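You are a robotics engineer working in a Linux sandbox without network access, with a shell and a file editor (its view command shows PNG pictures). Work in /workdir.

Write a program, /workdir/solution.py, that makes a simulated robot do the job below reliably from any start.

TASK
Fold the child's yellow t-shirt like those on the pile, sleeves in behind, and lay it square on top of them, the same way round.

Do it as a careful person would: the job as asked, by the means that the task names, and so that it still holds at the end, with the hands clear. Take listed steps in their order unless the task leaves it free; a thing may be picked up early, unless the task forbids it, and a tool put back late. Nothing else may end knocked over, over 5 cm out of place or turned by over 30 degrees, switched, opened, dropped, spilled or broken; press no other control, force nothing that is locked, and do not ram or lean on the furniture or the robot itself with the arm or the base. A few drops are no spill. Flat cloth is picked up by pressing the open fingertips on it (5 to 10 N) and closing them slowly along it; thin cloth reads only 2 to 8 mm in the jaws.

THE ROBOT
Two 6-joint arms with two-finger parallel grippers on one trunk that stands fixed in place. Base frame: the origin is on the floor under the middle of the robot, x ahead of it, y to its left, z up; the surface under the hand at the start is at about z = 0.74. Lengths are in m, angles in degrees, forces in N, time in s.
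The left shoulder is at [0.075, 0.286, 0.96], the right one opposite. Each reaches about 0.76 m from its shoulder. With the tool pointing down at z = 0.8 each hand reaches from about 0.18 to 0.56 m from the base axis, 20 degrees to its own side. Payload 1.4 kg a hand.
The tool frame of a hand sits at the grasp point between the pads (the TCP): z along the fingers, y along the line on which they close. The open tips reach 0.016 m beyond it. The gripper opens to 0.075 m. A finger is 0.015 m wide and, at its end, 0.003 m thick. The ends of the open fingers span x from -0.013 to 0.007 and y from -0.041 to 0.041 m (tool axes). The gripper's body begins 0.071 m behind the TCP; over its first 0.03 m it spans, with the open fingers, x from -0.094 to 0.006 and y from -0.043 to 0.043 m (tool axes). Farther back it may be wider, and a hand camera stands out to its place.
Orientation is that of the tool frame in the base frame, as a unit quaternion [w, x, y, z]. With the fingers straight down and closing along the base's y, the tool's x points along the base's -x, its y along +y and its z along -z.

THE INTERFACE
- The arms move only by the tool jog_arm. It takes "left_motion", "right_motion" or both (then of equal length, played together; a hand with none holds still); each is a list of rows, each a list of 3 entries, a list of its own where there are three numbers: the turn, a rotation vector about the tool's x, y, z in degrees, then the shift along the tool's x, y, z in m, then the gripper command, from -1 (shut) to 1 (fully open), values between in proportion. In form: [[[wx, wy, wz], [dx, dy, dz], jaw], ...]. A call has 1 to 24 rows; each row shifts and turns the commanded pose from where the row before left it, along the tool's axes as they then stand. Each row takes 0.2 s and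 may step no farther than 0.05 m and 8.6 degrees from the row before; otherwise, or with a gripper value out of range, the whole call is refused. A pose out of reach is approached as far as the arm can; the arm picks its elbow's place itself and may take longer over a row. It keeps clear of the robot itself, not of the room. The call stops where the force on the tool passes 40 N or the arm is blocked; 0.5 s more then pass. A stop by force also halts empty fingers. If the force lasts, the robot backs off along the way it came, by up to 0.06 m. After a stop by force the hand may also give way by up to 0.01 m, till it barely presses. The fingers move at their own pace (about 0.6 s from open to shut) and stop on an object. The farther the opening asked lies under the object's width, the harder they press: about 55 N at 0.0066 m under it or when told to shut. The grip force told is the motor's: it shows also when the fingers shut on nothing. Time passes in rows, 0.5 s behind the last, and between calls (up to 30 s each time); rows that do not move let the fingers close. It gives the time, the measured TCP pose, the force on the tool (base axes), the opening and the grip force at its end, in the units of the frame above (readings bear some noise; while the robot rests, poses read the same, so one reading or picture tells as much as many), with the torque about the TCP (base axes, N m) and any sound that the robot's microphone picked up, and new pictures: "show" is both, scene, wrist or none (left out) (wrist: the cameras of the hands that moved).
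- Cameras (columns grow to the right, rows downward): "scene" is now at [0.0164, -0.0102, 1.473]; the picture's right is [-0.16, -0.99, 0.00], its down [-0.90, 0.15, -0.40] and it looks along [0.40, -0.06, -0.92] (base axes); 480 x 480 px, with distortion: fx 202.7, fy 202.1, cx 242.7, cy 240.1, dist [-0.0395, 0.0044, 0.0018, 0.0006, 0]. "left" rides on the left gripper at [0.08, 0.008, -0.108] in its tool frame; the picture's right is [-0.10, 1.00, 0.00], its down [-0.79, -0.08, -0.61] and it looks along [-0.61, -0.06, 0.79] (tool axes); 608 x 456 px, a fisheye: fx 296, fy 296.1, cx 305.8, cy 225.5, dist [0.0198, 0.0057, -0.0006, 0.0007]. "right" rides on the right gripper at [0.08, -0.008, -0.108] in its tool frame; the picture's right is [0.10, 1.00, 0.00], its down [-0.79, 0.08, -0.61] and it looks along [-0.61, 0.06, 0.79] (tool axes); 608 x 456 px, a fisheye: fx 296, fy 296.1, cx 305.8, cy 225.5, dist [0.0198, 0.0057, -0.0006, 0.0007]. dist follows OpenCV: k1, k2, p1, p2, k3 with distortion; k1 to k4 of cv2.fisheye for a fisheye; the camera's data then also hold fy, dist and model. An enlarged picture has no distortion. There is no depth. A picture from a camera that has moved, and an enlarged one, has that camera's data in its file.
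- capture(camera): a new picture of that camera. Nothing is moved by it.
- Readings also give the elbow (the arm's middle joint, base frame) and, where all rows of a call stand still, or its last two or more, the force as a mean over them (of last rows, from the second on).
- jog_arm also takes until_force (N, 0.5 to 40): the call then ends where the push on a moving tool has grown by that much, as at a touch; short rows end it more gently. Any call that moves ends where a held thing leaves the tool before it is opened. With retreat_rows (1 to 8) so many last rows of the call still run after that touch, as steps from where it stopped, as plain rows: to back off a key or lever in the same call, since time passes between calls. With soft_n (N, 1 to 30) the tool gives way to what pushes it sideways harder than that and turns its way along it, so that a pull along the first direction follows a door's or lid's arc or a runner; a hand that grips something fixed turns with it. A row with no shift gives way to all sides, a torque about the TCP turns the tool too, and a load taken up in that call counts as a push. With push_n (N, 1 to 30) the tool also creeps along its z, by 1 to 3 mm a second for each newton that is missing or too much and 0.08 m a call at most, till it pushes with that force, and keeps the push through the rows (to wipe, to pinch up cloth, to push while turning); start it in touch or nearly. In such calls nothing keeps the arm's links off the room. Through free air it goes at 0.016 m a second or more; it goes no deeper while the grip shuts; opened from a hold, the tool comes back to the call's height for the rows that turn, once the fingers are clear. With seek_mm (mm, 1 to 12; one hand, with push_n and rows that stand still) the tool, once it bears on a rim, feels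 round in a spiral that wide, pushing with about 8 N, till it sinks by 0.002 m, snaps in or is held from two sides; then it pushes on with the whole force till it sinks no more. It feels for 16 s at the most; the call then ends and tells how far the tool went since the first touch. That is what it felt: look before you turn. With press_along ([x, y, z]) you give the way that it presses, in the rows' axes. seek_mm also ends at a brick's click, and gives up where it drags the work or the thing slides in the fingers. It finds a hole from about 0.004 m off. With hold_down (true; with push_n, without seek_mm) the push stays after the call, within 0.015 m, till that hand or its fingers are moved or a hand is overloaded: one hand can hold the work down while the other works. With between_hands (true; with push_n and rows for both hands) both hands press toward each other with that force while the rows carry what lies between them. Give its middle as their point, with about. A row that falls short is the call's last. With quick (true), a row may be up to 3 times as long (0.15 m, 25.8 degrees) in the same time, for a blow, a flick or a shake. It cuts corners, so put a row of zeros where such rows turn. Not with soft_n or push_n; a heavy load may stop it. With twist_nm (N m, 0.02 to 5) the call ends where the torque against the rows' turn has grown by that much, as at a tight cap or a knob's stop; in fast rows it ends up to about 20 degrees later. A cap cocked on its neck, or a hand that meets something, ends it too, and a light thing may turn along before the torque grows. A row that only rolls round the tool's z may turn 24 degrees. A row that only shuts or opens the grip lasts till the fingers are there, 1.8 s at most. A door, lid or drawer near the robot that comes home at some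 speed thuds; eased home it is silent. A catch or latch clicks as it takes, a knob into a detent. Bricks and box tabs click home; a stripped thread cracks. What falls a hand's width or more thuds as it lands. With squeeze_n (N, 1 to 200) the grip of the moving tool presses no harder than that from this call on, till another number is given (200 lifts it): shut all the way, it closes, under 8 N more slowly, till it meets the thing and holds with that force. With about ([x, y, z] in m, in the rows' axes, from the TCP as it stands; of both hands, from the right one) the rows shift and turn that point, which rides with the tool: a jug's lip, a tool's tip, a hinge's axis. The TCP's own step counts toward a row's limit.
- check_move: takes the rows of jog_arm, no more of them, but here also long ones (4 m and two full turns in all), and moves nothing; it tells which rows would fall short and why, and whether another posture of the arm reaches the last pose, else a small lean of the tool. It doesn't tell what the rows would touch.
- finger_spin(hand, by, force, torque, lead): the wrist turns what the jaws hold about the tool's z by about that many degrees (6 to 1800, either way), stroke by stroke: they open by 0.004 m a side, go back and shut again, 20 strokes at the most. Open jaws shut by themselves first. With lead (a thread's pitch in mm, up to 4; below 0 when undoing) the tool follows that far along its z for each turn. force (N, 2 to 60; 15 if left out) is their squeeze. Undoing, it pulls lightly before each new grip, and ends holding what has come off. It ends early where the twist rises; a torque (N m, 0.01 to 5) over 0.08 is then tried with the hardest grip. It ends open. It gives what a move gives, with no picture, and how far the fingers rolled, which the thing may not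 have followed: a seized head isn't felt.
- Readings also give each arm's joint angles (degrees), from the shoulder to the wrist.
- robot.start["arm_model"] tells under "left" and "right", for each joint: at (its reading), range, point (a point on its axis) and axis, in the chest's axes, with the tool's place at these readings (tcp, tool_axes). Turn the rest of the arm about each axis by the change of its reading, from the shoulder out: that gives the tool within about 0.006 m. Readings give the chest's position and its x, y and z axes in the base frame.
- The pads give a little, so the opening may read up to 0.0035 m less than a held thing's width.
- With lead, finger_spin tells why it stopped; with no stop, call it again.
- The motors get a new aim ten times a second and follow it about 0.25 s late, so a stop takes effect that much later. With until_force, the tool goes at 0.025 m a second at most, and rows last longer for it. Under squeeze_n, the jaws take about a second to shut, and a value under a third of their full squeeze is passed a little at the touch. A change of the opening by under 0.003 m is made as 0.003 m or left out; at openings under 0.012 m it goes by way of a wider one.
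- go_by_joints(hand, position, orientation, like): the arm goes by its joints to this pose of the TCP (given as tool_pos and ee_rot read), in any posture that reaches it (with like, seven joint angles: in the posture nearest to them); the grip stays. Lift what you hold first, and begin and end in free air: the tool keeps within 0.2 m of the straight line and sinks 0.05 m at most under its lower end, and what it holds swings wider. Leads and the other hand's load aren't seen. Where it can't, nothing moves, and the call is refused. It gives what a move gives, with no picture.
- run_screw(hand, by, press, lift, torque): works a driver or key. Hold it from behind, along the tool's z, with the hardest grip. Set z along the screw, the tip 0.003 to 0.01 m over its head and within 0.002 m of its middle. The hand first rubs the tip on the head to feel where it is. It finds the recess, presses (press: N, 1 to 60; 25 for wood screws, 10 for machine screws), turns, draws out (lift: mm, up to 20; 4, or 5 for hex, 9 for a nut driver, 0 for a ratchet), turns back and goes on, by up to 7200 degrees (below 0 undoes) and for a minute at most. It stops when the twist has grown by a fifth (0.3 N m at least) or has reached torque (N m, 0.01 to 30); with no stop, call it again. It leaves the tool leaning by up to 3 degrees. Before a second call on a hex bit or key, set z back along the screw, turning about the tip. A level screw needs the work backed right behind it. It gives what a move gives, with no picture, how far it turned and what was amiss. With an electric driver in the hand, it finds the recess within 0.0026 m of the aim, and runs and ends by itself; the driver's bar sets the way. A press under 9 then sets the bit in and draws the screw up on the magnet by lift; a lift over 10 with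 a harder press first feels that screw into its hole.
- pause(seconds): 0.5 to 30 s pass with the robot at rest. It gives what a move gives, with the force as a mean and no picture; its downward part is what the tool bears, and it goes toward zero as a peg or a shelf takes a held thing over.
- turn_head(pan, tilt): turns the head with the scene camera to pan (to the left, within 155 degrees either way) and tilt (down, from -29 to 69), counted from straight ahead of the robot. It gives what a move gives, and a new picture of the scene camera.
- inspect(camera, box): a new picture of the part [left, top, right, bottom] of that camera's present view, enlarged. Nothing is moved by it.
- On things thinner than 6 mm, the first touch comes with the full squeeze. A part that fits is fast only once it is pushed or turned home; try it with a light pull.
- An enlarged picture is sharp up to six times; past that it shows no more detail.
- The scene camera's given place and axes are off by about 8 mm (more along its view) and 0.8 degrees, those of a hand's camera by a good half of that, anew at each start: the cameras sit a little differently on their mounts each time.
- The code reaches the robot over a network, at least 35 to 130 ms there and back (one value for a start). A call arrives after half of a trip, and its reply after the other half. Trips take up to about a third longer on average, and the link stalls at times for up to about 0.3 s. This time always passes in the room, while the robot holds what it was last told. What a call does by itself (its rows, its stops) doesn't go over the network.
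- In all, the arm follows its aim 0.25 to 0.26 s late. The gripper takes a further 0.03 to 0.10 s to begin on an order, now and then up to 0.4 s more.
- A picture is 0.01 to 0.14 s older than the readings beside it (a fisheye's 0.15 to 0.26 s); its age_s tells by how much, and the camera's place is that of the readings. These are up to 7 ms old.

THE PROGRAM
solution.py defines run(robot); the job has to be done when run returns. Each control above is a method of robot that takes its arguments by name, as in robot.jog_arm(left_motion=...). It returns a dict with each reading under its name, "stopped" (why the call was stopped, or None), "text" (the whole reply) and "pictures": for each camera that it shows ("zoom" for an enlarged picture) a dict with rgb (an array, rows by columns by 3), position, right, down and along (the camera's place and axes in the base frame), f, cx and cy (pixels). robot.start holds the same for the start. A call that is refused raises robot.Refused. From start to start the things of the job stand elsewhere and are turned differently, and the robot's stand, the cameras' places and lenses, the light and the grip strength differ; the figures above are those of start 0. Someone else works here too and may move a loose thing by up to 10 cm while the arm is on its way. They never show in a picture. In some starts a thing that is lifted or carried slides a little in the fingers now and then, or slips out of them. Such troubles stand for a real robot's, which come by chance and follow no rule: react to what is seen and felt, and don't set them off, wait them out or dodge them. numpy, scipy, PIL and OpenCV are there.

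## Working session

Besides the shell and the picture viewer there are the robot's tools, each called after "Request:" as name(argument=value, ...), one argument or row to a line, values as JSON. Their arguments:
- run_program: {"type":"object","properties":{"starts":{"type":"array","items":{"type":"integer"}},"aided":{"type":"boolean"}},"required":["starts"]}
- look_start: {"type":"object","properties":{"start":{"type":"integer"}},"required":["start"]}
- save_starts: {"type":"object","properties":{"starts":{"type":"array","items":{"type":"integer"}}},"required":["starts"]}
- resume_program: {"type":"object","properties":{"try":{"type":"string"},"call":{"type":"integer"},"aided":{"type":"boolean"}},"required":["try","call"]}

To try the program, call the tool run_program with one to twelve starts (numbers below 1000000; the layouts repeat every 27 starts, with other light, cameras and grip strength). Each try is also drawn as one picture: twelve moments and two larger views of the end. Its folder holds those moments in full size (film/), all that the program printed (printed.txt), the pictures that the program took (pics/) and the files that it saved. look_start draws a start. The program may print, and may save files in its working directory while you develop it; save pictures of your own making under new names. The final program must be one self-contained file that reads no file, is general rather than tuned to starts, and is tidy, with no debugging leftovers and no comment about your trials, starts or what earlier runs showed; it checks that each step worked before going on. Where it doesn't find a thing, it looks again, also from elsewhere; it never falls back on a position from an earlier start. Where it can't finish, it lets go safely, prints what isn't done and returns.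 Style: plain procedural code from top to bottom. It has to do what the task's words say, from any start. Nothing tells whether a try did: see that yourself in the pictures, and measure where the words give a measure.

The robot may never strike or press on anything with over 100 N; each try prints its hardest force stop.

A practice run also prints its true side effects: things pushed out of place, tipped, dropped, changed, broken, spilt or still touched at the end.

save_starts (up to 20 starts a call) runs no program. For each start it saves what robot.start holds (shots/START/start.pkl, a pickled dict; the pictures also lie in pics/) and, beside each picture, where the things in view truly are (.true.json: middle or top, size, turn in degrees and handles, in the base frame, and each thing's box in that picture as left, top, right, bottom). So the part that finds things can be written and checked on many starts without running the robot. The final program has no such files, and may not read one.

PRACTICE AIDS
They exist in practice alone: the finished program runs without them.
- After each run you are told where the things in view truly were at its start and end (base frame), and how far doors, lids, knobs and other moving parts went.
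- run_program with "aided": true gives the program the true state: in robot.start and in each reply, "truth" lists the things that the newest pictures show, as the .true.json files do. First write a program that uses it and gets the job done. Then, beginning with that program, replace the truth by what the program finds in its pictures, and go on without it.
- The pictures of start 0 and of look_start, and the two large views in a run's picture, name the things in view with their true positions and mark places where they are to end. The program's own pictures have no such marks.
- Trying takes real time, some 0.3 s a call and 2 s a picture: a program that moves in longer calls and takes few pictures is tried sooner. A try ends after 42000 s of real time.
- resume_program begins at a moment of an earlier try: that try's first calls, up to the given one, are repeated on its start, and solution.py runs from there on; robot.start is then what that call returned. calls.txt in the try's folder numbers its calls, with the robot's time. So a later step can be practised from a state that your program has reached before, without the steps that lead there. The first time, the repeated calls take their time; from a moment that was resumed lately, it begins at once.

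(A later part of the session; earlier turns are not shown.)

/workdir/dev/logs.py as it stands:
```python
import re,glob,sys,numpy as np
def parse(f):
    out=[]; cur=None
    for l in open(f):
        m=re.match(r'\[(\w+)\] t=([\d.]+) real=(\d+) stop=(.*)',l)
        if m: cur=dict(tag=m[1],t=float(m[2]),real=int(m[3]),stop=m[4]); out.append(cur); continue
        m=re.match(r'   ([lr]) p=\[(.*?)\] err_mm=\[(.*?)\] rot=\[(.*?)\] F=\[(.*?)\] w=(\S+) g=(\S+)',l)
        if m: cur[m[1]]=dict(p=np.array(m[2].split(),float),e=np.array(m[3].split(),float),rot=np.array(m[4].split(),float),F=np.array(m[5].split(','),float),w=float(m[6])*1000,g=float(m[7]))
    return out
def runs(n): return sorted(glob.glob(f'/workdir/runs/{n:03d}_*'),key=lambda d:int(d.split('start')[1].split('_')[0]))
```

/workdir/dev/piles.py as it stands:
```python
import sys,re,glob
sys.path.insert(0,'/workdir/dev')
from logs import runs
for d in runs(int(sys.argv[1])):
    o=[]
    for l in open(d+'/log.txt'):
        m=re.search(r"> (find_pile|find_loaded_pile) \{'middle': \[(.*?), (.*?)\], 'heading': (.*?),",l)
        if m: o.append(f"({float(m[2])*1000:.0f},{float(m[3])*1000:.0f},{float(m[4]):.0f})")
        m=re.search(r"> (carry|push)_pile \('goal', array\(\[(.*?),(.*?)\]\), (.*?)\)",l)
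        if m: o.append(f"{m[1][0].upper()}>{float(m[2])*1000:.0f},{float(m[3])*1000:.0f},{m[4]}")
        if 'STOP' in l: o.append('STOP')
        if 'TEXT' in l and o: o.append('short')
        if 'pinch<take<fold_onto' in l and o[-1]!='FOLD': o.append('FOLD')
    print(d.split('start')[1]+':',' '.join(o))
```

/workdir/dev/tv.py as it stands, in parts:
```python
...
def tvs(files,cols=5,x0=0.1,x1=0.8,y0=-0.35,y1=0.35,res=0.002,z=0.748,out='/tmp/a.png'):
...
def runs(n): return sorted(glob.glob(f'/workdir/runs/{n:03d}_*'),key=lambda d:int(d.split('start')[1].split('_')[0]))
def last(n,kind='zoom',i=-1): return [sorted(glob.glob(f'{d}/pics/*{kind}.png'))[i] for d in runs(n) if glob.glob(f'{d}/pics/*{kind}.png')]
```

```bash
cd /workdir && sed -n 380,760p dev/main.py; cat dev/var.py; cat dev/wrap.py
```

```text
    """An enlarged scene picture of a stretch of the table."""
    corners = [at(np.add(middle, (dx, dy)), TABLE) for dx in (-0.3, 0.3) for dy in (-radius, radius)]
    pixels = pixels_of(now["scene"], np.array(corners))
    half = min(np.ptp(pixels, axis=0).max() / 2, 239)
    centre = np.clip((pixels.min(0) + pixels.max(0)) / 2, half, 479 - half)
    box = [int(a) for a in (*(centre - half), *(centre + half))]
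    return robot.inspect(camera="scene", box=box)["pictures"]["zoom"]


def turn_head(robot, pan, tilt):
    now.update(robot.turn_head(pan=pan, tilt=tilt))
    now["scene"] = now["pictures"]["scene"]


def search(robot, finder, name, *near):
    """Look where the thing should be, then over the whole table from three sides."""
    found = finder(look(robot, *near))
    if found is None:
        for pan, tilt in ((-25, 52), (25, 52), (0, 60)):
            turn_head(robot, pan, tilt)
            found = finder(look(robot)) or found
    if found is None:
        raise Unfinished(f"the {name} can't be made out")
    return found


def hand_error(robot, hand, garment):
    """How far the hand truly lies from its reading (shift, turn), judged by the garment's
    edges in its own camera. None if they aren't where the scene camera saw them."""
    camera = robot.capture(camera=hand)["pictures"][hand]
    tool, origin, rays = pose(hand)[0], np.array(camera["position"]), shirt_edge_rays(camera)

    def misfit(error, rays):
        turn = Rotation.from_rotvec(error[3:])
        eye, turned = tool + error[:3] + turn.apply(origin - tool), turn.apply(rays)
        gaps = [distance_at(garment["edges"], meet(eye, turned, z)) for z in (TABLE, garment["top"])]
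        return np.minimum(*gaps) * np.abs(rays[:, 2])**1.5 * 1000

    error, usual = np.zeros(6), np.array([0.012, 0.012, 0.006, 0.05, 0.05, 0.05])
    for gate, scale in ((30, 4), (10, 1.5), (4, 1)):
        near = rays[np.abs(misfit(error, rays)) < gate] if len(rays) else rays
        if len(near) < 80:
            return None
        error = least_squares(lambda e: np.r_[misfit(e, near), np.tile(e / usual, len(near) // 12)], error,
                              loss="soft_l1", f_scale=scale, x_scale=usual).x
    now["fit"] = hand, error, len(near) / len(rays), np.median(np.abs(misfit(error, near)))
    if len(near) < 0.5 * len(rays) or np.linalg.norm(error[:3]) > 0.045 or np.linalg.norm(error[3:]) > 0.2:
        return None
    return error[:2], Rotation.from_rotvec(error[3:]).as_matrix()


# ---------------------------------------------------------------- cloth

def pinch(robot, grips, opening, rolls):
    """Press the open fingertips on the cloth and close them, till both its layers are held.
    rolls are the sideways leans that bring each hand's fingertips truly level."""
    for attempt in range(4):
        high, low = {}, {}
        for hand, (xy, yaw, tilt) in grips.items():
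            level = tipped(np.clip(rolls[hand], -7, 7), yaw + 90) @ aim(yaw, tilt)
            high[hand], low[hand] = ((at(xy, TABLE + above) - level @ TIP, level, opening) for above in (0.03, 0.009))
        if attempt:
            move(robot, high)
        move(robot, high, low, step=0.03)
        before = {hand: pose(hand) for hand in grips}
        down = -np.mean([turn[2] for _, turn in before.values()], axis=0)
        rows = [row(w) for w in [opening] * 5 + list(np.linspace(opening, 0, 4))]
        if not jog(robot, dict.fromkeys(grips, rows), push_n=T['push'] + min(attempt, 2), press_along=down.tolist()):
            set_jaws(robot, grips, 0)
        least = BOTH_LAYERS if attempt < 3 else EMPTY
        grips = {hand: grips[hand] for hand in grips if not least <= now[hand + "_grip_width"] < 0.015}
        if not grips:
            return
        for hand in grips:  # a hand is drawn toward the finger that bears harder: raise that one
            rolls[hand] += np.clip((pose(hand)[0] - before[hand][0]) @ before[hand][1][:, 1] * 400, -4, 4)
        set_jaws(robot, grips, opening)
        opening = min(opening + 0.008, FULL)
    raise Unfinished("the fingers get no hold of the cloth")


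def take(robot, garment, wanted, opening, likely=None):
    """Take hold as wanted, {hand: (spots, yaw, tilt)}. Gives {hand: (true xy, yaw, the hand's
    shift from its reading)}, or None if the garment isn't where it was seen and no shift is likely."""
    halfway, above = {}, {}
    for hand in wanted:
        xy, yaw, tilt = pinching(hand, *wanted[hand])
        outward = xy - shoulder(hand)[:2]
        halfway[hand] = reaching(hand, at(xy - 0.4 * outward + [0.1, 0], 0.95), aim(bearing(outward)), opening)
        above[hand] = tips_at(hand, at(xy, TABLE + 0.08), aim(yaw, tilt), opening)
    move(robot, halfway, above, step=0.049)
    now.update(robot.pause(seconds=0.5))
    grips, rolls, held = {}, {}, {}
    for hand, (spots, yaw, tilt) in wanted.items():
        shift, skew = hand_error(robot, hand, garment) or (likely, np.eye(3))
        if shift is None:
            return None
        xy, yaw, _ = grips[hand] = pinching(hand, [xy - shift for xy in spots], yaw, tilt)
        rolls[hand] = -T['level'] * np.degrees(np.arcsin(skew[2, :2] @ axes(yaw)[1]))
        held[hand] = xy + shift, yaw, shift
    pinch(robot, grips, opening, rolls)
    return held


def carry_cloth(robot, *keys, step, **options):
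    move(robot, *keys, step=step, **options)
    if min(now[hand + "_grip_width"] for hand in HANDS) < EMPTY:
        raise Unfinished("the shirt slipped out of the fingers")


def take_fold_line(robot):
    """Take the open shirt at both ends of its left fold line. Gives the shirt and the holds."""
    for _ in range(3):
        shirt = search(robot, find_shirt, "open yellow shirt")
        heading, (along, across) = shirt["heading"], axes(shirt["heading"])
        near = [shirt["hem"] + (0.035 + 0.005 * i) * along + T['vn'] * across for i in range(4)]
        far = [shirt["hem"] + (T['uf'] - 0.01 * i) * along + T['vf'] * across for i in range(7)]
        held = take(robot, shirt, {"right": (near, heading, 0)}, 0.05)
        if held:
            # The right wrist leans out of the left arm's way.
            position = pose("right")[0] + at(0.015 * along - 0.015 * across, 0.04)
            move(robot, {"right": reaching("right", position, aim(held["right"][1], 30, 90), 0)}, step=0.03)
            return shirt, held | take(robot, shirt, {"left": (far, heading, 33)}, 0.05, likely=held["right"][2])
        stand_aside(robot)
    raise Unfinished("the shirt isn't where it was seen")


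def fold_sleeves(robot):
    """Lift the shirt by its left fold line and lay it crosswise as a strip, sleeves behind."""
    shirt, held = take_fold_line(robot)
    span = np.linalg.norm(held["left"][0] - held["right"][0]) + 0.004
    swing = {hand: held[hand][1] - shirt["heading"] for hand in HANDS}
    lane, lane_left = axes(LANE)
    end = np.array([max(0.375, shirt["hem"][0] + 0.075), 0.035]) + 0.035 * lane + 0.095 * lane_left

    def hold(xy, heading, height, tilt=20, extra=0.0, opening=0.0):
        along, across = axes(heading)
        return {"right": reaching("right", at(xy, TABLE + height), aim(heading + swing["right"]), opening),
                "left": reaching("left", at(xy + span * along - extra * across, TABLE + height + extra),
                                 aim(heading + swing["left"], tilt), opening)}

    def over_lane(out, height, extra=0.0, opening=0.0):
        return hold(end - out * lane_left, LANE, height, extra=extra, opening=opening)

    top, turning, out, extra = 0.37, T['hrev'], T['back'], T['more']
    heading = shirt["heading"] + 17
    start = held["left"][0] - (span + 0.03) * axes(heading)[0]
    carry_cloth(robot, hold(start, heading, 0.10, 33), hold(np.array([0.25, start[1] / 2 - 0.04]), 25, 0.2, 33),
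                hold(np.array([0.26, -0.08]), 35, 0.31, 33), hold(np.array([0.27, -0.09]), 50, 0.36, 30),
                hold(np.array([0.30, -0.04]), 70, top, 25), over_lane(0, top, extra / 2), step=0.035)
    # Going out lays down the lower sleeve; coming back covers it and turns the other one under.
    carry_cloth(robot, *[over_lane(out * s, top + (turning - top) * s, extra) for s in (1 / 3, 2 / 3, 1)], step=0.033)
    carry_cloth(robot, *[over_lane(out + (0.02 - out) * s, turning + (0.035 - turning) * s, extra * (1 - s))
                         for s in (1 / 3, 2 / 3, 1)], over_lane(0, 0.028), step=0.03)
    set_jaws(robot, HANDS, 0.03)
    move(robot, over_lane(-0.02, 0.045, opening=0.03), over_lane(-0.025, 0.12, opening=0.03))
    stand_aside(robot)


def look_at_strip(robot):
    return search(robot, find_strip, "shirt with its sleeves folded in", (0.4, 0.2), 0.36)


def fold_onto_pile(robot, pile):
    """Take the strip by both edges at its middle and draw it over its hem onto the pile."""
    for _ in range(3):
        strip = look_at_strip(robot)
        heading, (along, across) = strip["heading"], axes(strip["heading"])
        middle = strip["hem"] + (strip["length"] / 2 + T['bias']) * along
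        band = strip["points"][np.abs((strip["points"] - middle) @ along) < 0.012] - middle
        low, high = np.percentile(band @ across, [1, 99])
        grips = {"left": middle + (low + T['inside']) * across, "right": middle + (high - T['inside']) * across}
        yaws = {"left": heading - 180, "right": heading}
        held = take(robot, strip, {hand: ([grips[hand]], yaws[hand], T['tilt']) for hand in HANDS}, T['w'])
        if held:
            break
        stand_aside(robot)
    else:
        raise Unfinished("the strip isn't where it was seen")

    tips = {hand: (pose(hand)[0] + pose(hand)[1] @ TIP)[:2] + held[hand][2] for hand in HANDS}
    half = abs((tips["right"] - tips["left"]) @ across) / 2 + 0.004
    start = (tips["left"] + tips["right"]) / 2
    end = pile["middle"] - (pile["length"] / 2 - T['short']) * axes(pile["heading"])[0]
    way = np.linalg.norm(end - start)

    def hold(gone, height, apart=0.0, opening=0.0):
        share = gone / way
        towards = heading + (pile["heading"] - heading) * share
        key = {}
        for hand in HANDS:
            xy = start + (end - start) * share - SIDE[hand] * (half + apart) * axes(towards)[1]
            yaw = held[hand][1] + towards - heading
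            key[hand] = tips_at(hand, at(xy - held[hand][2], TABLE + height), aim(yaw, T['tilt']), opening, yaw)
        return key

    h = T['h']; down = PILE_TOP - TABLE + T['hend'] - 0.012
    prof = T['prof'] or [(h * 0.6, h * 0.8), (h * 1.1, h), (0.26, h), (-0.10, h), (-0.03, max(0.08, h * 0.7))]
    keys = [hold(s if s > 0 else way + s, z - 0.012) for s, z in prof]
    carry_cloth(robot, *keys[:3], step=0.025, show="wrist")
    carry_cloth(robot, *keys[3:], hold(way, down), step=0.025, show="wrist")
    set_jaws(robot, HANDS, 0.03)
    move(robot, hold(way, down + 0.012, 0.015, 0.03), hold(way, down + 0.08, 0.025, 0.03))
    stand_aside(robot)


# ---------------------------------------------------------------- the pile

def route(middle, heading, way, wanted, arrived):
    """Places that the pile passes when pushed on its side (way: 1 to its left, -1 to its
    right) while it is steered gently toward the heading wanted."""
    places = [(middle, heading)]
    while not arrived(middle, heading) and len(places) < 45:
        heading += np.clip(wanted(middle) - heading, -2.3, 2.3)
        middle = middle + 0.01 * way * axes(heading)[1]
        places.append((middle, heading))
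    return places


def route_in(middle, heading):
    """From a place on the right to where both hands reach the pile."""
    return route(middle, heading, 1, lambda xy: np.clip((xy[0] - 0.41) * 200, -20, 25), lambda xy, _: xy[1] > -0.255)


def route_to(middle, heading, goal, goal_heading):
    """The side to push on, and a curve that arrives at a place."""
    way = np.sign((goal - middle) @ axes(heading)[1])
    beyond = goal + 0.03 * way * axes(goal_heading)[1]

    def wanted(xy):
        straight = goal_heading + wrap(bearing(beyond - xy) - 90 * way - goal_heading)
        return straight + np.clip(1.5 * (straight - goal_heading), -25, 25) * min(np.linalg.norm(goal - xy) / 0.1, 1)

    return way, route(middle, heading, way, wanted, lambda xy, towards: way * (goal - xy) @ axes(towards)[1] < 0.005)


def push_pile(robot, size, way, places):
    """Slide the pile along places with the flat side of the right hand's fingers."""
    def behind(place, gap, above=0.0):
        middle, heading = place
        point = at(middle - way * (size["width"] / 2 + 0.008 + gap) * axes(heading)[1], PUSH_HEIGHT + above)
        position, turn, _ = tips_at("right", point, aim(heading - 90 * way, -10), 0, heading)
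        # The fingers spread only as far as both tips stay on the lowest shirt.
        return {"right": (position, turn, min(FULL, 0.008 / max(abs(turn[2, 1]), 0.01)))}

    first = behind(places[0], 0.04, 0.10)
    xy = np.clip(first["right"][0][:2], [0.3, -0.55], [0.42, 0])
    move(robot, {"right": reaching("right", at(xy, 0.94), aim(-20 - 30 * way), FULL)}, first)
    if try_move(robot, behind(places[0], 0.04, 0.02), behind(places[0], 0.025, 0.012), until_force=12):
        move(robot, behind(places[0], 0, 0.002))
        for i in range(0, len(places) - 1, 8):
            part = places[i:i + 9]
            try_move(robot, *[behind(place, 0) for place in part[2:-1:2] + part[-1:]], step=0.025)
        move(robot, behind(places[-1], 0.03, 0.008), behind(places[-1], 0.035, 0.11))
    else:
        move(robot, first)
    stand_aside(robot)


def carry_pile(robot, size, pile, goal, goal_heading):
    """Slide and turn the pile between the shut fingertips of both hands."""
    middle, heading = pile["middle"], pile["heading"]
    by_ends = heading + goal_heading > 100
    half = size["length" if by_ends else "width"] / 2 + 0.003
    nearer = 0 if by_ends else np.clip(max(middle[0], goal[0]) - 0.42, 0, 0.07)

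    def clamp(share, gap, above=0.0):
        yaw = heading + (goal_heading - heading) * share - 90 * by_ends
        along, across = axes(yaw)
        centre = middle + (goal - middle) * share - nearer * along
        return {hand: tips_at(hand, at(centre + SIDE[hand] * (half + gap) * across, PUSH_HEIGHT + above),
                              aim(yaw, 33, yaw - 90 * SIDE[hand]), 0, yaw) for hand in HANDS}

    first = clamp(0, 0.05, 0.115)
    move(robot, {hand: reaching(hand, np.array([0.33, 0.25 * SIDE[hand] + middle[1] * 0.7, 0.95]), aim(0), 0)
                 for hand in HANDS}, first, step=0.049)
    if try_move(robot, clamp(0, 0.04, 0.05), clamp(0, 0.035, 0.015), clamp(0, 0.02, 0.008), step=0.03):
        count = 1 + int(max(abs(goal_heading - heading) / 8, np.linalg.norm(goal - middle) / 0.03))
        if T['between']:
            move(robot, clamp(0, 0, 0.001))
            try_move(robot, *[clamp((i + 1) / count, 0, 0.001) for i in range(count)], step=0.03, push_n=4, between_hands=True)
        else:
            try_move(robot, *[clamp(i / count, -0.016, 0.002) for i in range(count + 1)], step=0.03)
        move(robot, clamp(1, 0.02, 0.006), clamp(1, 0.035, 0.03), clamp(1, 0.04, 0.115))
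    else:
        move(robot, first)
    stand_aside(robot)


def off_by(pile, goal, goal_heading):
    """The pile's distance from a place, along and across it, and in heading."""
    return np.abs([*(np.array(axes(goal_heading)) @ (pile["middle"] - goal)), wrap(pile["heading"] - goal_heading)])


def bring_pile(robot, home, goal, goal_heading):
    """Bring the pile into the strip's line. Gives where it then lies."""
    pile = home
    for _ in range(8):
        middle, heading = pile["middle"], pile["heading"]
        if np.all(off_by(pile, goal, goal_heading) < [0.02, 0.008, 4]):
            return pile
        if middle[1] < -0.29:
            push_pile(robot, home, 1, route_in(middle, heading))
        elif middle[0] > 0.46 and heading < 40:
            carry_pile(robot, home, pile, np.array([0.42, middle[1] + 0.04]), heading)
        elif heading < 40:
            carry_pile(robot, home, pile, np.array([0.405, -0.15]), 54)
        else:
            carry_pile(robot, home, pile, goal, goal_heading + 0.1 * (goal_heading - heading))
        pile = search(robot, find_pile, "pile", (0.42, -0.22), 0.36)
    raise Unfinished("the pile doesn't come into line with the shirt")


def return_pile(robot, home, finder):
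    """Slide the pile back to where it stood, the same way round."""
    # Pushing outward, the right wrist rolls only so far to the left.
    home_heading = min(home["heading"], bearing(home["middle"] + [0, 0.175] - shoulder("right")[:2]) + 21)
    handover, handover_heading = route_in(home["middle"], home_heading)[-1]
    for _ in range(8):
        pile = search(robot, finder, "pile", (0.42, -0.35), 0.45)
        middle, heading = pile["middle"], pile["heading"]
        off = off_by(pile, home["middle"], home["heading"])
        if np.hypot(*off[:2]) < 0.025 and off[2] < 20:
            return
        if heading > 62:
            carry_pile(robot, home, pile, np.array([0.405, -0.15]), 44)
        elif middle[1] > -0.29 and np.any(off_by(pile, handover, handover_heading) > [0.02, 0.05, 10]):
            goal = handover if heading < 35 else np.minimum(handover, [0.43, 0])
            carry_pile(robot, home, pile, goal, handover_heading + 0.1 * (handover_heading - heading))
        elif off[1] > 0.015:
            push_pile(robot, home, *route_to(middle, heading, home["middle"], home_heading))
        elif np.hypot(*off[:2]) < 0.04 and off[2] < 25:
            return
        else:
            push_pile(robot, home, 1, route_in(middle, heading))
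    raise Unfinished("the pile isn't back in its place")


# ---------------------------------------------------------------- the job

def run(robot):
    now.update(robot.start, left_asked=FULL, right_asked=FULL)
    turn_head(robot, 0, 60)
    stand_aside(robot)
    fold_sleeves(robot)
    strip = look_at_strip(robot)
    home = search(robot, find_pile, "pile", (0.42, -0.45), 0.36)
    goal = strip["hem"] - (T['gap'] + home["length"] / 2) * axes(strip["heading"])[0]
    pile = bring_pile(robot, home, goal, strip["heading"])
    fold_onto_pile(robot, pile)
    return_pile(robot, home, find_loaded_pile)

VAR={0:{},3:dict(h=0.085),5:dict(h=0.14),9:dict(h=0.085,inside=0.02,w=0.06),14:dict(inside=0.02,w=0.06),24:dict(h=0.085,gap=0.06),
     10:dict(between=False),11:dict(h=0.085,between=False),17:dict(h=0.085),18:{},19:dict(h=0.14,between=False),23:dict(h=0.085,inside=0.0)}


# ---- dev wrapper
import sys, time, traceback
np.set_printoptions(precision=3, suppress=True, linewidth=200)
T0 = time.time()
def note(*a):
    with open('log.txt', 'a') as f: print(*a, file=f)
class Proxy:
    def __init__(s, r): s.r = r; s.start = r.start; s.Refused = r.Refused; s.n = 0
    def __getattr__(s, name):
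        def call(**k):
            f = sys._getframe(1); names = []
            while f and f.f_code.co_name != 'run': names.append(f.f_code.co_name); f = f.f_back
            names = [a for a in names if a not in ('jog', 'try_move', 'move', '<dictcomp>', 'w')]
            before = {h: pose(h) for h in HANDS}
            r = getattr(s.r, name)(**k); s.n += 1
            t = f"#{s.n} {name} {'<'.join(names[:3])} t={r.get('time_s')} real={time.time()-T0:.0f}" + (f" STOP={r['stopped']}" if r.get('stopped') else '')
            if name == 'jog_arm':
                for h in HANDS:
                    if h + '_motion' not in k: continue
                    p, R = before[h]
                    for w, d, j in k[h + '_motion']: p = p + R @ d; R = R @ Rotation.from_rotvec(w, degrees=True).as_matrix()
                    q = np.array(r[h + '_tool_pos'])
                    t += f"\n     {h[0]} p={q} e={((q-p)*1000).round()} F={r[h+'_force']} w={r[h+'_grip_width']*1000:.1f}"
                if 'short' in r['text']: t += '\n     TEXT ' + ' | '.join(l for l in r['text'].split('\n') if 'short' in l)[:300]
            note(t); return r
        return call
def spy(name, show):
    f = globals()[name]
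    def w(*a, **k):
        r = f(*a, **k); note('   >', name, show(r, a)); return r
    globals()[name] = w
brief = lambda r, a: r and {k: np.round(v, 3).tolist() for k, v in r.items() if k not in ('edges', 'points', 'top')}
for _n in ('find_shirt', 'find_strip', 'find_pile', 'find_loaded_pile'): spy(_n, brief)
spy('hand_error', lambda r, a: (a[1], 'ok' if r else 'BAD', now.get('fit') and ((now['fit'][1][:3]*1000).round(), np.degrees(now['fit'][1][3:]).round(1), np.round(now['fit'][2:], 2))))
spy('carry_pile', lambda r, a: ('goal', a[3], round(a[4])))
spy('push_pile', lambda r, a: ('goal', a[3][-1][0], round(a[3][-1][1])))
job = run
def run(robot):
    n = which(robot); T.update(VAR.get(n, {})); note('variant', n, VAR.get(n))
    robot = Proxy(robot)
    try: job(robot)
    except Exception as e:
        note('FAIL', traceback.format_exc()[-900:]); print('FAIL', e)
    try: look(robot, (0.42, -0.35), 0.45)
    except Exception: pass
    note('END', now['time_s'], round(time.time() - T0))
```

```bash
cd /workdir && python3 dev/piles.py 25 | cut -c1-220; cat dev/tv.py; ls runs | tail -15; ls runs/025_start0/pics | tail -40
```

```text
0: (405,-522,11) P>406,-252,-1 (390,-259,5) C>405,-150,54 (396,-167,57) C>373,-96,91 (381,-105,83) C>373,-96,88 (380,-103,87) FOLD (369,-112,90) C>405,-150,44 (391,-163,47) C>406,-252,-6 (425,-248,-11) C>406,-252,0 (425,
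3: (355,-460,3) P>381,-251,-6 (374,-252,-5) C>405,-150,54 (409,-146,47) C>365,-121,91 (367,-121,92) C>365,-121,86 (367,-121,92) C>365,-121,86 (367,-121,92) C>365,-121,86 (367,-121,92) C>365,-121,86 (367,-121,92) C>365,-1
5: (437,-394,27) P>412,-248,0 (403,-254,0) C>405,-150,54 (399,-148,50) C>357,-94,90 (390,-100,83) C>357,-94,87 (389,-102,83) C>357,-94,87 (389,-103,83) C>357,-94,87 (389,-102,83) C>357,-94,87 (389,-101,83) C>357,-94,87 (
9: (392,-410,-2) P>400,-251,-2 (398,-261,0) C>405,-150,54 (393,-156,48) C>348,-100,89 (366,-106,90) C>348,-100,85 (366,-104,90) C>348,-100,85 (366,-103,90) C>348,-100,85 (366,-101,90) C>348,-100,85 (366,-101,90) C>348,-1
10: (536,-319,-23) short P>553,-251,-7 (560,-256,-5) C>420,-216,-5 (553,-253,-13) C>420,-213,-13 (536,-247,-17) C>420,-207,-17 (493,-231,-22) C>420,-191,-22 (484,-221,-27) C>420,-181,-27 (453,-192,-28) C>405,-150,54 (451
11: (402,-594,21) P>401,-246,-2 (413,-264,0) C>405,-150,54 (425,-142,36) STOP C>405,-150,54 (431,-149,35) C>405,-150,54 (430,-145,34) C>405,-150,54 (426,-146,37) C>405,-150,54 (427,-146,37) C>405,-150,54 (429,-148,37) C>
14: (425,-311,2) P>422,-251,3 (424,-269,4) C>405,-150,54 (405,-157,45) C>356,-110,90 (358,-127,85) FOLD short (362,-146,90) C>405,-150,44 (402,-178,45) C>422,-251,-2 (433,-261,-1) P>428,-311,-5 (431,-307,-5)
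17: (528,-486,9) P>464,-255,11 (503,-236,2) C>420,-196,2 (479,-209,-14) C>420,-169,-14 (459,-183,-28) STOP C>405,-150,54 (497,-131,16) C>420,-91,16 (480,-97,0) C>420,-57,0 (451,-66,-13) C>405,-150,54 (435,-146,52) C>367,
18: (530,-546,-18) P>479,-246,14 (558,-261,-14) C>420,-221,-14 (553,-258,-13) C>420,-218,-13 (552,-258,-14) C>420,-218,-14 (552,-260,-14) C>420,-220,-14 (551,-261,-12) C>420,-221,-12 (551,-261,-12) C>420,-221,-12 (549,-2
19: (533,-372,25) P>488,-250,16 (509,-275,17) C>420,-235,17 (459,-251,6) C>405,-150,54 (431,-154,49) C>389,-116,93 (406,-133,92) C>389,-116,88 (395,-131,90) FOLD short FOLD (394,-183,86) STOP C>405,-150,44 (421,-146,60)
23: (350,-257,10) STOP short C>405,-150,54 (480,-137,35) short short short short short short
24: (416,-465,-24) P>427,-248,4 (420,-277,8) C>405,-150,54 (405,-187,57) C>360,-133,87 (361,-158,82) C>360,-133,84 (362,-161,87) C>360,-133,84 (363,-156,84) C>360,-133,84 (359,-159,87) C>360,-133,84 (354,-152,84) FOLD (3
import sys,glob; sys.path.insert(0,'/workdir/dev')
from geo import *
def tvs(files,cols=5,x0=0.1,x1=0.8,y0=-0.35,y1=0.35,res=0.002,z=0.748,out='/tmp/a.png'):
    ims=[]
    for f in files:
        im=topview(loadpic(f),z,x0,x1,y0,y1,res)
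        for x in np.arange(0,1,0.1):
            for y in np.arange(-0.8,0.8,0.1): cv2.circle(im,(int(round((y1-y)/res)),int(round((x1-x)/res))),1,(255,255,255),-1)
        cv2.putText(im,f.split('/')[-3][4:]+' '+f.split('/')[-1][:3],(3,14),0,0.5,(0,255,255),1); ims.append(im)
    rows=[np.hstack(ims[i:i+cols]) for i in range(0,len(ims),cols)]; W=rows[0].shape[1]
    save(out,np.vstack([np.pad(r,((0,0),(0,W-r.shape[1]),(0,0))) for r in rows]))
def runs(n): return sorted(glob.glob(f'/workdir/runs/{n:03d}_*'),key=lambda d:int(d.split('start')[1].split('_')[0]))
def last(n,kind='zoom',i=-1): return [sorted(glob.glob(f'{d}/pics/*{kind}.png'))[i] for d in runs(n) if glob.glob(f'{d}/pics/*{kind}.png')]
022_start9
023_start11
024_start0
025_start0
025_start10
025_start11
025_start14
025_start17
025_start18
025_start19
025_start23
025_start24
025_start3
025_start5
025_start9
016_left.json
016_left.png
031_zoom.json
031_zoom.png
032_zoom.json
032_zoom.png
045_zoom.json
045_zoom.png
055_zoom.json
055_zoom.png
064_zoom.json
064_zoom.png
073_zoom.json
073_zoom.png
074_zoom.json
074_zoom.png
079_left.json
079_left.png
080_right.json
080_right.png
083_left.json
083_left.png
083_right.json
083_right.png
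085_left.json
085_left.png
085_right.json
085_right.png
091_zoom.json
091_zoom.png
100_zoom.json
100_zoom.png
108_zoom.json
108_zoom.png
117_zoom.json
117_zoom.png
129_zoom.json
129_zoom.png
130_zoom.json
130_zoom.png
```

```bash
cd /workdir && cat > dev/pk.py <<'EOF'
import sys,re; sys.path.insert(0,'/workdir/dev')
from tv import *
n=int(sys.argv[1]); fs=[]
for d in runs(n):
    L=open(d+'/log.txt').read().split('\n')
    cur=None; after=False
    for l in L:
        m=re.match(r'#(\d+) (\w+) (\S*)',l)
        if m:
            if 'fold_onto_pile' in l and 'carry_cloth' in l: after=True
            if after and m.group(2)=='inspect':
                f=f"{d}/pics/{int(m.group(1)):03d}_zoom.png"; fs.append(f); after=False
print(fs)
EOF
python3 dev/pk.py 25; grep -n "inspect" runs/025_start0/log.txt | cut -c1-100
```

```text
['/workdir/runs/025_start0/pics/071_zoom.png', '/workdir/runs/025_start14/pics/062_zoom.png', '/workdir/runs/025_start19/pics/076_zoom.png', '/workdir/runs/025_start24/pics/095_zoom.png']
6:#3 inspect look<search<take_fold_line t=None real=14
51:#23 inspect look<search<look_at_strip t=None real=1976
53:#24 inspect look<search t=None real=1977
75:#34 inspect look<search<bring_pile t=None real=2043
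99:#42 inspect look<search<bring_pile t=None real=2096
120:#49 inspect look<search<bring_pile t=None real=2139
141:#56 inspect look<search<bring_pile t=None real=2174
143:#57 inspect look<search<look_at_strip t=None real=2175
180:#71 inspect look<search<return_pile t=None real=2529
201:#78 inspect look<search<return_pile t=None real=2735
222:#85 inspect look<search<return_pile t=None real=2924
243:#92 inspect look<search<return_pile t=None real=3034
265:#102 inspect look<search<return_pile t=None real=3271
267:#103 inspect look t=None real=3272
```

```bash
cd /workdir && cat > dev/pk.py <<'EOF'
import sys,re; sys.path.insert(0,'/workdir/dev')
from tv import *
def zooms(d):
    L=[l for l in open(d+'/log.txt').read().split('\n') if l.startswith('#')]
    Z=sorted(glob.glob(d+'/pics/*zoom.png')); out=[]; k=0; seen=[]
    for l in L:
        if ' inspect ' in l:
            if k<len(Z): out.append((Z[k],l,list(seen)))
            k+=1; seen=[]
        else: seen.append(l)
    return out
if __name__=='__main__':
    n=int(sys.argv[1]); fs=[]
    for d in runs(n):
        z=zooms(d)
        for i,(f,l,seen) in enumerate(z):
            if any('carry_cloth<fold_onto_pile' in s for s in seen): fs.append(f)
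    print(fs)
    tvs(fs,4,0.2,0.56,-0.32,0.16,0.001,0.79)
EOF
python3 dev/pk.py 25
```

```text
['/workdir/runs/025_start0/pics/091_zoom.png', '/workdir/runs/025_start14/pics/082_zoom.png', '/workdir/runs/025_start19/pics/099_zoom.png', '/workdir/runs/025_start24/pics/119_zoom.png']
```

View /tmp/a.png

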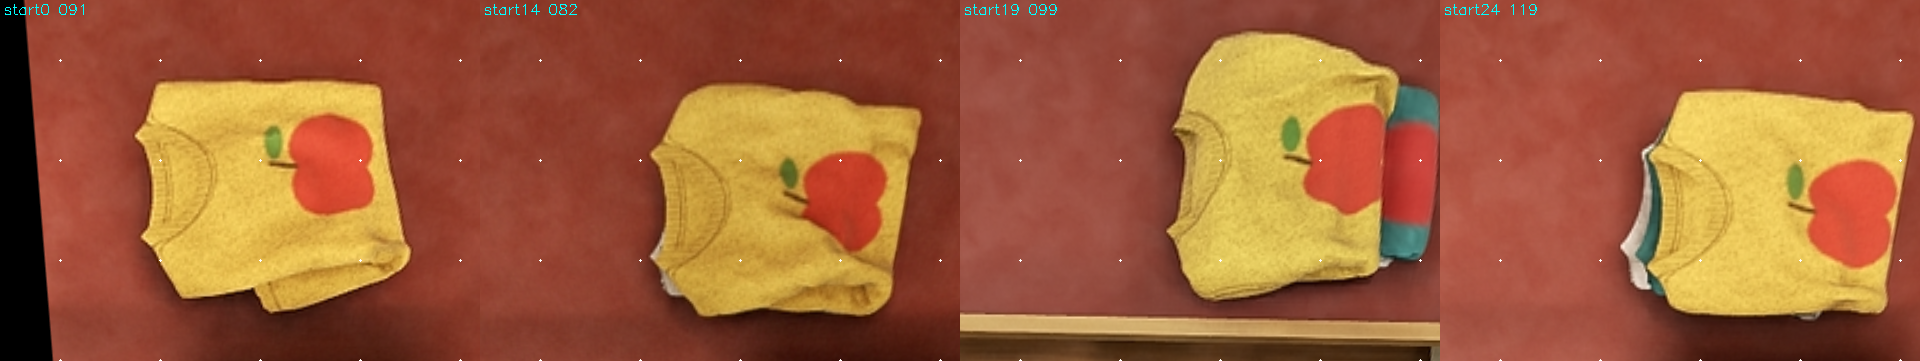

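```bash
cd /workdir && ls -la dev | cut -c24-100; ls runs | awk -F_ '{a[$1]=a[$1]" "$2} END{for(k in a) print k,a[k]}' | sort | sed 's/start//g'; for f in dev/e[0-9]*.py; do echo "== $f"; head -c 500 $f | head -6; done
```

```text
t  4096 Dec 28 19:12 .
t  4096 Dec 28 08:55 ..
t 25789 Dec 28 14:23 _probed.py
t   959 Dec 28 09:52 an3.py
t  1032 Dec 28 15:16 an_perc.py
t  2030 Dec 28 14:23 dry.py
t  4780 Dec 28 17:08 dry2.py
t  1565 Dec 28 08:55 e1.py
t  6671 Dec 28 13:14 e10.py
t  8865 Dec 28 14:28 e11.py
t  2448 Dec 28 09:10 e2.py
t  1624 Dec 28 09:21 e3.py
t  1097 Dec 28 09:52 e4.py
t   436 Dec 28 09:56 e5.py
t  1034 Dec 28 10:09 e6.py
t  1773 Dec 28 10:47 e7.py
t  5429 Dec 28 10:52 e8.py
t  5146 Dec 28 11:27 e9.py
t  2837 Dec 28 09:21 geo.py
t   778 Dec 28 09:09 ik.py
t  8546 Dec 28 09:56 lib0.py
t   685 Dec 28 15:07 logs.py
t 35086 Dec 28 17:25 main.py
t   464 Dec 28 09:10 mk.py
t   572 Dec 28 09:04 mont.py
t   780 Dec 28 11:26 p1.py
t  1491 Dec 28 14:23 pile0.py
t   747 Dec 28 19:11 piles.py
t   676 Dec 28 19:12 pk.py
t   496 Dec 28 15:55 pr.py
t  1568 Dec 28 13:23 probe.py
t  5138 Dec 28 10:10 rest.py
t   450 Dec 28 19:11 sl.py
t  1526 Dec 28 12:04 strip.py
t  1757 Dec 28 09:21 tilt.py
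t   944 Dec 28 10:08 tv.py
t   273 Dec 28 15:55 var.py
t  2531 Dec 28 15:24 wrap.py
002  1
004  1
006  109 28 55 82
007  0 1 12 14 20 21 3 4 5 6 8 9
008  10
009  0 1 14 20 21 24 26 4 5 9
010  0 1 20 21 24 26 28 4 55 6 82 9
011  1 4 6 9
012  0 1 12 14 21 24 26 3 4 6 8 9
013  1
014  1
015  0 1 12 14 21 24 3 4 5 6 8 9
016  0 1 12 14 21 24 3 4 5 6 8 9
017  0
018  0
019  0 1 12 14 21 24 3 4 5 6 8 9
020  0
021  0
022  0 10 11 14 17 18 19 23 24 3 5 9
023  11
024  0
025  0 10 11 14 17 18 19 23 24 3 5 9
== dev/e1.py
def run(robot):
    init(robot); log('start')
    goto(robot,left=([0.25,0.52,1.0],ori(40)),right=([0.22,-0.55,1.0],ori(-50))); log('aside')
    for i in range(2):
        goto(robot,left=(None,),right=(None,)); log('still')
    r=robot.turn_head(pan=-10,tilt=60); print(r['text'][:200])
== dev/e10.py
def uv(a): a=np.radians(a); return np.array([np.cos(a),np.sin(a)]),np.array([-np.sin(a),np.cos(a)])
def edges(P,m,u,v,half=0.012):
    Q=P[np.abs((P-m)@u)<half]; V=(Q-m)@v; return np.percentile(V,[99,1])
def ptrue(robot):
    if type(robot).__name__=='Fake' and 'end' in S: return S['end']
    T=things(look_r(robot)); t=T['folded teal t-shirt']; note('PILE',t['centre'],t['yaw']+90,T['folded white t-shirt']['centre'],T['folded white t-shirt']['yaw']+90)
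== dev/e11.py
def rect(P,ref=0):
    (cx,cy),(a,b),t=cv2.minAreaRect((P*1000).astype(np.float32)); t=(t-ref+45)%90-45+ref
    u,v=uv(t); U,V=P@u,P@v; u0,u1=np.percentile(U,[0.1,99.9]); v0,v1=np.percentile(V,[2,98])
    return u*(u0+u1)/2+v*(v0+v1)/2,t,u,v,u1-u0,(v1-v0)/0.96
def yellow_pts(pic,z=0.748):
    res=0.002; x1,y1=0.75,0.6
== dev/e2.py
def flip(robot,across):
    if across:
        RL,RR=ori(-90),ori(90); a,b=(0.236,0.188),(0.227,-0.105)
    else:
        RL,RR=ori(0),ori(0); a,b=(0.237,0.183),(0.228,-0.10)
    pinch(robot,w=0.035,left=(a,RL),right=(b,RR),show='wrist')
== dev/e3.py
def run(robot):
    init(robot); n=which(robot)
    c,u,v=trueframe(things(robot.start)['yellow t-shirt'])
    rng=np.random.default_rng(n)
    move(robot,dict(left=([0.3,0.25,0.86],ori(0)),right=([0.3,-0.25,0.86],ori(0))),step=0.048)
    for i,(h,uu) in enumerate([('left',0.20),('right',0.20),('left',0.125),('right',0.125),('left',0.05),('right',0.05)]):
== dev/e4.py
def run(robot):
    init(robot)
    move(robot,dict(left=([0.35,0.35,0.9],ori(0)),right=([0.35,-0.35,0.9],ori(0))),step=0.048)
    r=check(robot,dict(left=([0.2,0.1,0.76],ori(0,20))));note({k:v for k,v in r.items()})
    r=check(robot,dict(left=([0.35,0.1,0.76],ori(0,20))));note({k:v for k,v in r.items()})
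    import re
== dev/e5.py
def run(robot):
    init(robot); n=which(robot)
    robot.turn_head(pan=0,tilt=60)
    P={4:dict(s=1),24:dict(s=-1),9:dict(s=1,back=0.17),21:dict(s=-1,back=0.17,hrev=0.17),5:dict(s=1,rot=20,yend=0.0),
       0:dict(s=1,un=0.06,uf=0.37),26:dict(s=1,hrev=0.21),20:dict(s=-1,rot=20,yend=-0.05),1:dict(s=-1,ratio=0.9),14:dict(s=-1,ratio=1.4,yend=0.03)}[n]
    note(P); strip(robot,**P)
== dev/e6.py
def run(robot):
    init(robot); n=which(robot)
    robot.turn_head(pan=0,tilt=60); off=scene_off(robot)
    psi=things(look_r(robot))['folded teal t-shirt']['yaw']+90
    strip(robot,s=1,rot=8,yend=0.03,back=0.205)
    if n in (4,9): t1(robot,off,w={4:0.075,9:0.055}[n])
== dev/e7.py
def pl(robot,tag):
    r=robot.inspect(camera='scene',box=[170,110,430,370])
    for k,t in things(r).items():
        if 'folded' in k: note(tag,k,t)
    return things(r)
def run(robot):
== dev/e8.py
def edges(P,m,u,v,half=0.012):
    Q=P[np.abs((P-m)@u)<half]; V=(Q-m)@v; return np.percentile(V,[99,1])
def shoulders(robot,off,mode='E',inside=0.008,du=0.052,w=0.05,xn=0.34,yc=0.0,ratio=1.1,vv=0.068,hrev=0.19,speed=0.03,shrink=0.0):
    P=yellow_pts(look(robot))+off; c,t,u,v,L,W=rect(P); m=c+u*(L/2-du); a,b=edges(P,m,u,v); note('strip',c,t,L,W,a,b)
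    if mode=='E':
        A,B=m+(a-inside)*v,m+(b+inside)*v; O=lambda an:(ori(an),ori(an))
== dev/e9.py
def uv(a): a=np.radians(a); return np.array([np.cos(a),np.sin(a)]),np.array([-np.sin(a),np.cos(a)])
def edges(P,m,u,v,half=0.012):
    Q=P[np.abs((P-m)@u)<half]; V=(Q-m)@v; return np.percentile(V,[99,1])
def shoulders(robot,off,inside=0.006,du=0.05,w=0.05,xn=0.34,yc=0.0,H=0.315,hrev=0.19,speed=0.03,wide=0.003):
    P=yellow_pts(look(robot))+off; c,t,u,v,L,W=rect(P); m=c+u*(L/2-du); a,b=edges(P,m-0.015*u,u,v); note('strip',c,t,L,W,a,b)
    A,B=m+(a-inside)*v,m+(b+inside)*v
```

```bash
cd /workdir && cat dev/rest.py | cut -c1-260; echo ======; cat dev/e6.py | cut -c1-260; echo =====; cat dev/e7.py | cut -c1-260
```

```text
def yellow_pts(pic,z=0.748):
    res=0.002; x1,y1=0.95,0.5
    f=cv2.GaussianBlur(topview(pic,z,0.1,x1,-0.75,y1,res),(0,0),0.8).astype(float)+3; R,G,B=f[...,0],f[...,1],f[...,2]
    m=((G>0.64*R)&(B<0.56*G)&(G>30)&(G<1.6*R)).astype(np.uint8)
    m=cv2.morphologyEx(m,cv2.MORPH_OPEN,np.ones((3,3)))
    cs,_=cv2.findContours(m,cv2.RETR_EXTERNAL,cv2.CHAIN_APPROX_NONE); k=max(cs,key=cv2.contourArea)
    m=np.zeros_like(m); cv2.drawContours(m,[k],0,1,-1); ij=np.argwhere(m)
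    return np.c_[x1-ij[:,0]*res,y1-ij[:,1]*res]
def rect(P):
    (cx,cy),(a,b),t=cv2.minAreaRect((P*1000).astype(np.float32)); t=(t+45)%90-45
    u=np.array([np.cos(np.radians(t)),np.sin(np.radians(t))]); v=np.array([-u[1],u[0]])
    U,V=P@u,P@v; u0,u1=np.percentile(U,[0.3,99.7]); v0,v1=np.percentile(V,[2,98]); 
    return u*(u0+u1)/2+v*(v0+v1)/2,t,u,v,u1-u0,(v1-v0)/0.96
def opened(robot,hs,w=0.035): return [{h:(None,None,jaw(w)) for h in hs}]+still(hs,1)
def half(robot,off,mode='V',vv=0.068,w=0.05,xf=0.30,yc=-0.06,ang=0):
    c,t,u,v,L,W=rect(yellow_pts(look(robot))); c=c+off; note('strip',c,t,L,W)
    m=c+u*(L/2-0.236)
    def O(a): return (ori(a-90,30),ori(a+90,30)) if mode=='V' else (ori(a),ori(a))
    RL,RR=O(t)
    if mode!='V':
        RL=lean('left',[*(m+vv*v),0.76],RL,t); RR=lean('right',[*(m-vv*v),0.76],RR,t)
    move(robot,dict(left=([*(m+0.16*v),0.87],RL),right=([*(m-0.16*v),0.87],RR)),step=0.048)
    pinch(robot,w=w,z=0.748,left=(m+vv*v,RL),right=(m-vv*v,RR),show='wrist')
    g=np.linalg.norm(np.subtract(S['r']['left_tool_pos'],S['r']['right_tool_pos']))/2+0.002
    def k(p,h,a):
        n=np.array([-np.sin(np.radians(a)),np.cos(np.radians(a))]); A,B=[*(p+g*n),0.742+h],[*(p-g*n),0.742+h]
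        return dict(left=(A,lean('left',A,O(a)[0],a)),right=(B,lean('right',B,O(a)[1],a)))
    d=np.array([np.cos(np.radians(ang)),np.sin(np.radians(ang))]); e=np.array([xf,yc])
    checked(robot,k(m,0.10,t),k(m+0.02*u,0.2,t),k(e+0.25*d,0.26,ang),step=0.035,show='both'); log('up'); truth()
    checked(robot,*[k(e+d*x,h,ang) for x,h in [(0.22,0.22),(0.15,0.155),(0.08,0.09),(0.02,0.04),(0,0.033)]],step=0.03,show='both'); log('laid')
    move(robot,*opened(robot,HANDS),k(e-0.025*d,0.045,ang),k(e-0.03*d,0.11,ang))
    aside(robot,False)
def pile_true(robot):
    t=things(look_r(robot))['folded teal t-shirt']; return np.array(t['centre'][:2]),t['yaw']+90
def look_r(robot): return robot.inspect(camera='scene',box=[170,110,430,370])
OBS=([0.33,0.16,0.9],ori(-80,30))
def hang_lay(robot,p,R0,yaw0,pc,psi,hang=0.235,fold=0.0):
    d=np.array([np.cos(np.radians(psi)),np.sin(np.radians(psi))]); R1=Rot.from_euler('z',psi-yaw0,degrees=True).as_matrix()@R0
    def k(xy,z,R): P=[*xy,z]; return dict(right=(P,lean('right',P,R)))
    checked(robot,k(p,0.85,R0),k(p+[0.03,-0.03],0.95,R0),k(p+[0.05,-0.08],0.79+hang+0.02,R0),step=0.035); 
    robot.capture(camera='left'); look_r(robot)
    e=pc-d*0.108
    checked(robot,k(e+d*0.25,0.79+hang+0.02,R1),k(e+d*0.235,0.782+hang-0.01,R1),k(e+d*0.15,0.782+0.15,R1),step=0.03); robot.capture(camera='left')
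    checked(robot,k(e+d*0.08,0.782+0.09,R1),k(e+d*0.02,0.782+0.04,R1),k(e,0.782+0.03,R1),step=0.03,show='wrist'); robot.capture(camera='left'); log('laid')
    move(robot,*opened(robot,['right'],0.04),k(e-0.03*d,0.83,R1),k(e-0.03*d,0.9,R1))
def t1(robot,off,w=0.075):
    pc,psi=pile_true(robot)
    c,t,u,v,L,W=rect(yellow_pts(look(robot))); c=c+off; m=c+u*(L/2-0.236); R=ori(t-78)
    move(robot,dict(left=OBS,right=([*m,0.87],R)),step=0.048)
    pinch(robot,w=w,z=0.748,push=10,right=(m,R),show='wrist')
    hang_lay(robot,m,R,t+12,pc,psi)
def t2(robot,off,w=0.06,inside=0.015,tilt=0):
    pc,psi=pile_true(robot)
    c,t,u,v,L,W=rect(yellow_pts(look(robot),0.755)); c=c+off; note('packet',c,t,L,W); m=c-u*(L/2-inside); R=ori(t-90,tilt,t)
    move(robot,dict(left=OBS,right=([*m,0.87],R)),step=0.048)
    pinch(robot,w=w,z=0.745,push=10,right=(m,R),show='wrist')
    hang_lay(robot,m,R,t,pc,psi)
def t3(robot,off,w=0.06,inside=0.015,lift=0.10,over=0.05,du=0.0):
    pc,psi=pile_true(robot)
    c,t,u,v,L,W=rect(yellow_pts(look(robot),0.755)); c=c+off; note('packet',c,t,L,W); m=c-v*(W/2-inside)+u*du; R=ori(t,10)
    move(robot,dict(left=OBS,right=([*m,0.87],R)),step=0.048)
    pinch(robot,w=w,z=0.745,push=10,right=(m,R),show='wrist')
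    d=np.array([np.cos(np.radians(psi)),np.sin(np.radians(psi))]); n=np.array([-d[1],d[0]]); R1=ori(psi,10); pc=pc+d*du
    def k(xy,z,R): P=[*xy,z]; return dict(right=(P,lean('right',P,R)))
    checked(robot,k(m-0.02*v,0.742+lift*0.6,R),k(pc+n*0.13,0.742+lift,R1),step=0.025); robot.capture(camera='left'); look_r(robot)
    checked(robot,k(pc+n*0.04,0.742+lift,R1),k(pc-n*0.02,0.782+over,R1),step=0.025); robot.capture(camera='left')
    checked(robot,k(pc-n*0.06,0.782+over*0.8,R1),k(pc-n*0.085,0.782+0.03,R1),step=0.025,show='wrist'); robot.capture(camera='left'); log('laid')
    move(robot,*opened(robot,['right'],0.045),k(pc-n*0.11,0.83,R1),k(pc-n*0.11,0.9,R1))
def scene_off(robot):
    aside(robot,False); P=yellow_pts(look(robot),0.743); c,u,v=trueframe(things(robot.start)['yellow t-shirt'])
    off=c+0.2259*u-P.mean(0); note('off',off); return off
======
def run(robot):
    init(robot); n=which(robot)
    robot.turn_head(pan=0,tilt=60); off=scene_off(robot)
    psi=things(look_r(robot))['folded teal t-shirt']['yaw']+90
    strip(robot,s=1,rot=8,yend=0.03,back=0.205)
    if n in (4,9): t1(robot,off,w={4:0.075,9:0.055}[n])
    elif n in (1,28,26,24):
        half(robot,off,mode='V' if n!=26 else 'E',vv=0.068 if n!=26 else 0.08,xf=0.31,yc=-0.15,ang=8)
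        t2(robot,off,**{1:{},28:dict(w=0.075,inside=0.022),26:dict(tilt=20),24:dict(w=0.045,inside=0.005)}[n])
    else:
        half(robot,off,mode='V' if n!=20 else 'E',vv=0.068 if n!=20 else 0.08,xf=0.29,yc=-0.07,ang=psi)
        t3(robot,off,**{55:{},82:dict(lift=0.13),20:dict(w=0.075,inside=0.022),21:dict(lift=0.085,over=0.035),6:dict(lift=0.16,over=0.07),0:dict(du=0.02)}[n])
    move(robot,dict(left=([0.25,0.4,0.98],ori(20)),right=([0.3,-0.2,1.0],ori(0,20))),step=0.048)
    move(robot,dict(right=([0.3,0.05,1.0],ori(30,25))),step=0.048)
    r=look_r(robot); truth(r)
    note('real',time.time()-S['t0'],S['r']['time_s'])
=====
def pl(robot,tag):
    r=robot.inspect(camera='scene',box=[170,110,430,370])
    for k,t in things(r).items():
        if 'folded' in k: note(tag,k,t)
    return things(r)
def run(robot):
    init(robot); n=which(robot)
    robot.turn_head(pan=-15,tilt=60); aside(robot,False)
    t=pl(robot,'before')['folded teal t-shirt']; pc=np.array(t['centre'][:2]); psi=t['yaw']+90
    d=np.array([np.cos(np.radians(psi)),np.sin(np.radians(psi))]); m=np.array([-d[1],d[0]])
    def k(xy,z,R,j): P=[*xy,z]; return dict(right=(P,lean('right',P,R),j))
    if n in (1,):   # push outward from the near edge
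        R=ori(psi); a=pc-d*0.145
        checked(robot,k(a,0.86,R,1),k(a,0.765,R,1)); log('down')
        for i in range(3):
            checked(robot,k(a+d*0.035*(i+1),0.765,R,1),step=0.012); log('pushed')
    if n in (4,):   # push to the left from the right edge
        R=ori(psi+90); a=pc-m*0.125
        checked(robot,k(a,0.86,R,1),k(a,0.765,R,1)); log('down')
        for i in range(2):
            checked(robot,k(a+m*0.03*(i+1),0.765,R,1),step=0.012); log('pushed')
    if n in (6,):   # press and drag
        R=ori(psi); checked(robot,k(pc,0.86,R,1),k(pc,0.805,R,1)); sync()
        play(robot,{'right':[(*S['right'],1)]*4},push_n=4); log('pressed'); sync()
        p,R=S['right']
        play(robot,{'right':[(p+np.array([0.01*i,0,0]),R,1) for i in range(1,9)]},push_n=4); log('dragged')
    if n in (9,):
        pinch(robot,z=0.782,right=(pc,ori(psi)),show='wrist')
        checked(robot,k(pc,0.85,ori(psi),-1),show='both'); log('lifted')
        move(robot,dict(right=(None,None,1)),*still(['right'],3))
    robot.capture(camera='right')
    p=np.array(S['r']['right_tool_pos']); move(robot,dict(right=([p[0],p[1],0.9],)))
    aside(robot,False); pl(robot,'after')
```

```bash
cd /workdir && python3 -c "
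import sys; sys.path.insert(0,'dev')
from tv import *
tvs(last(10),6,0.1,0.7,-0.7,0.3,0.003,0.76)
"
```

```text
(no output)
```

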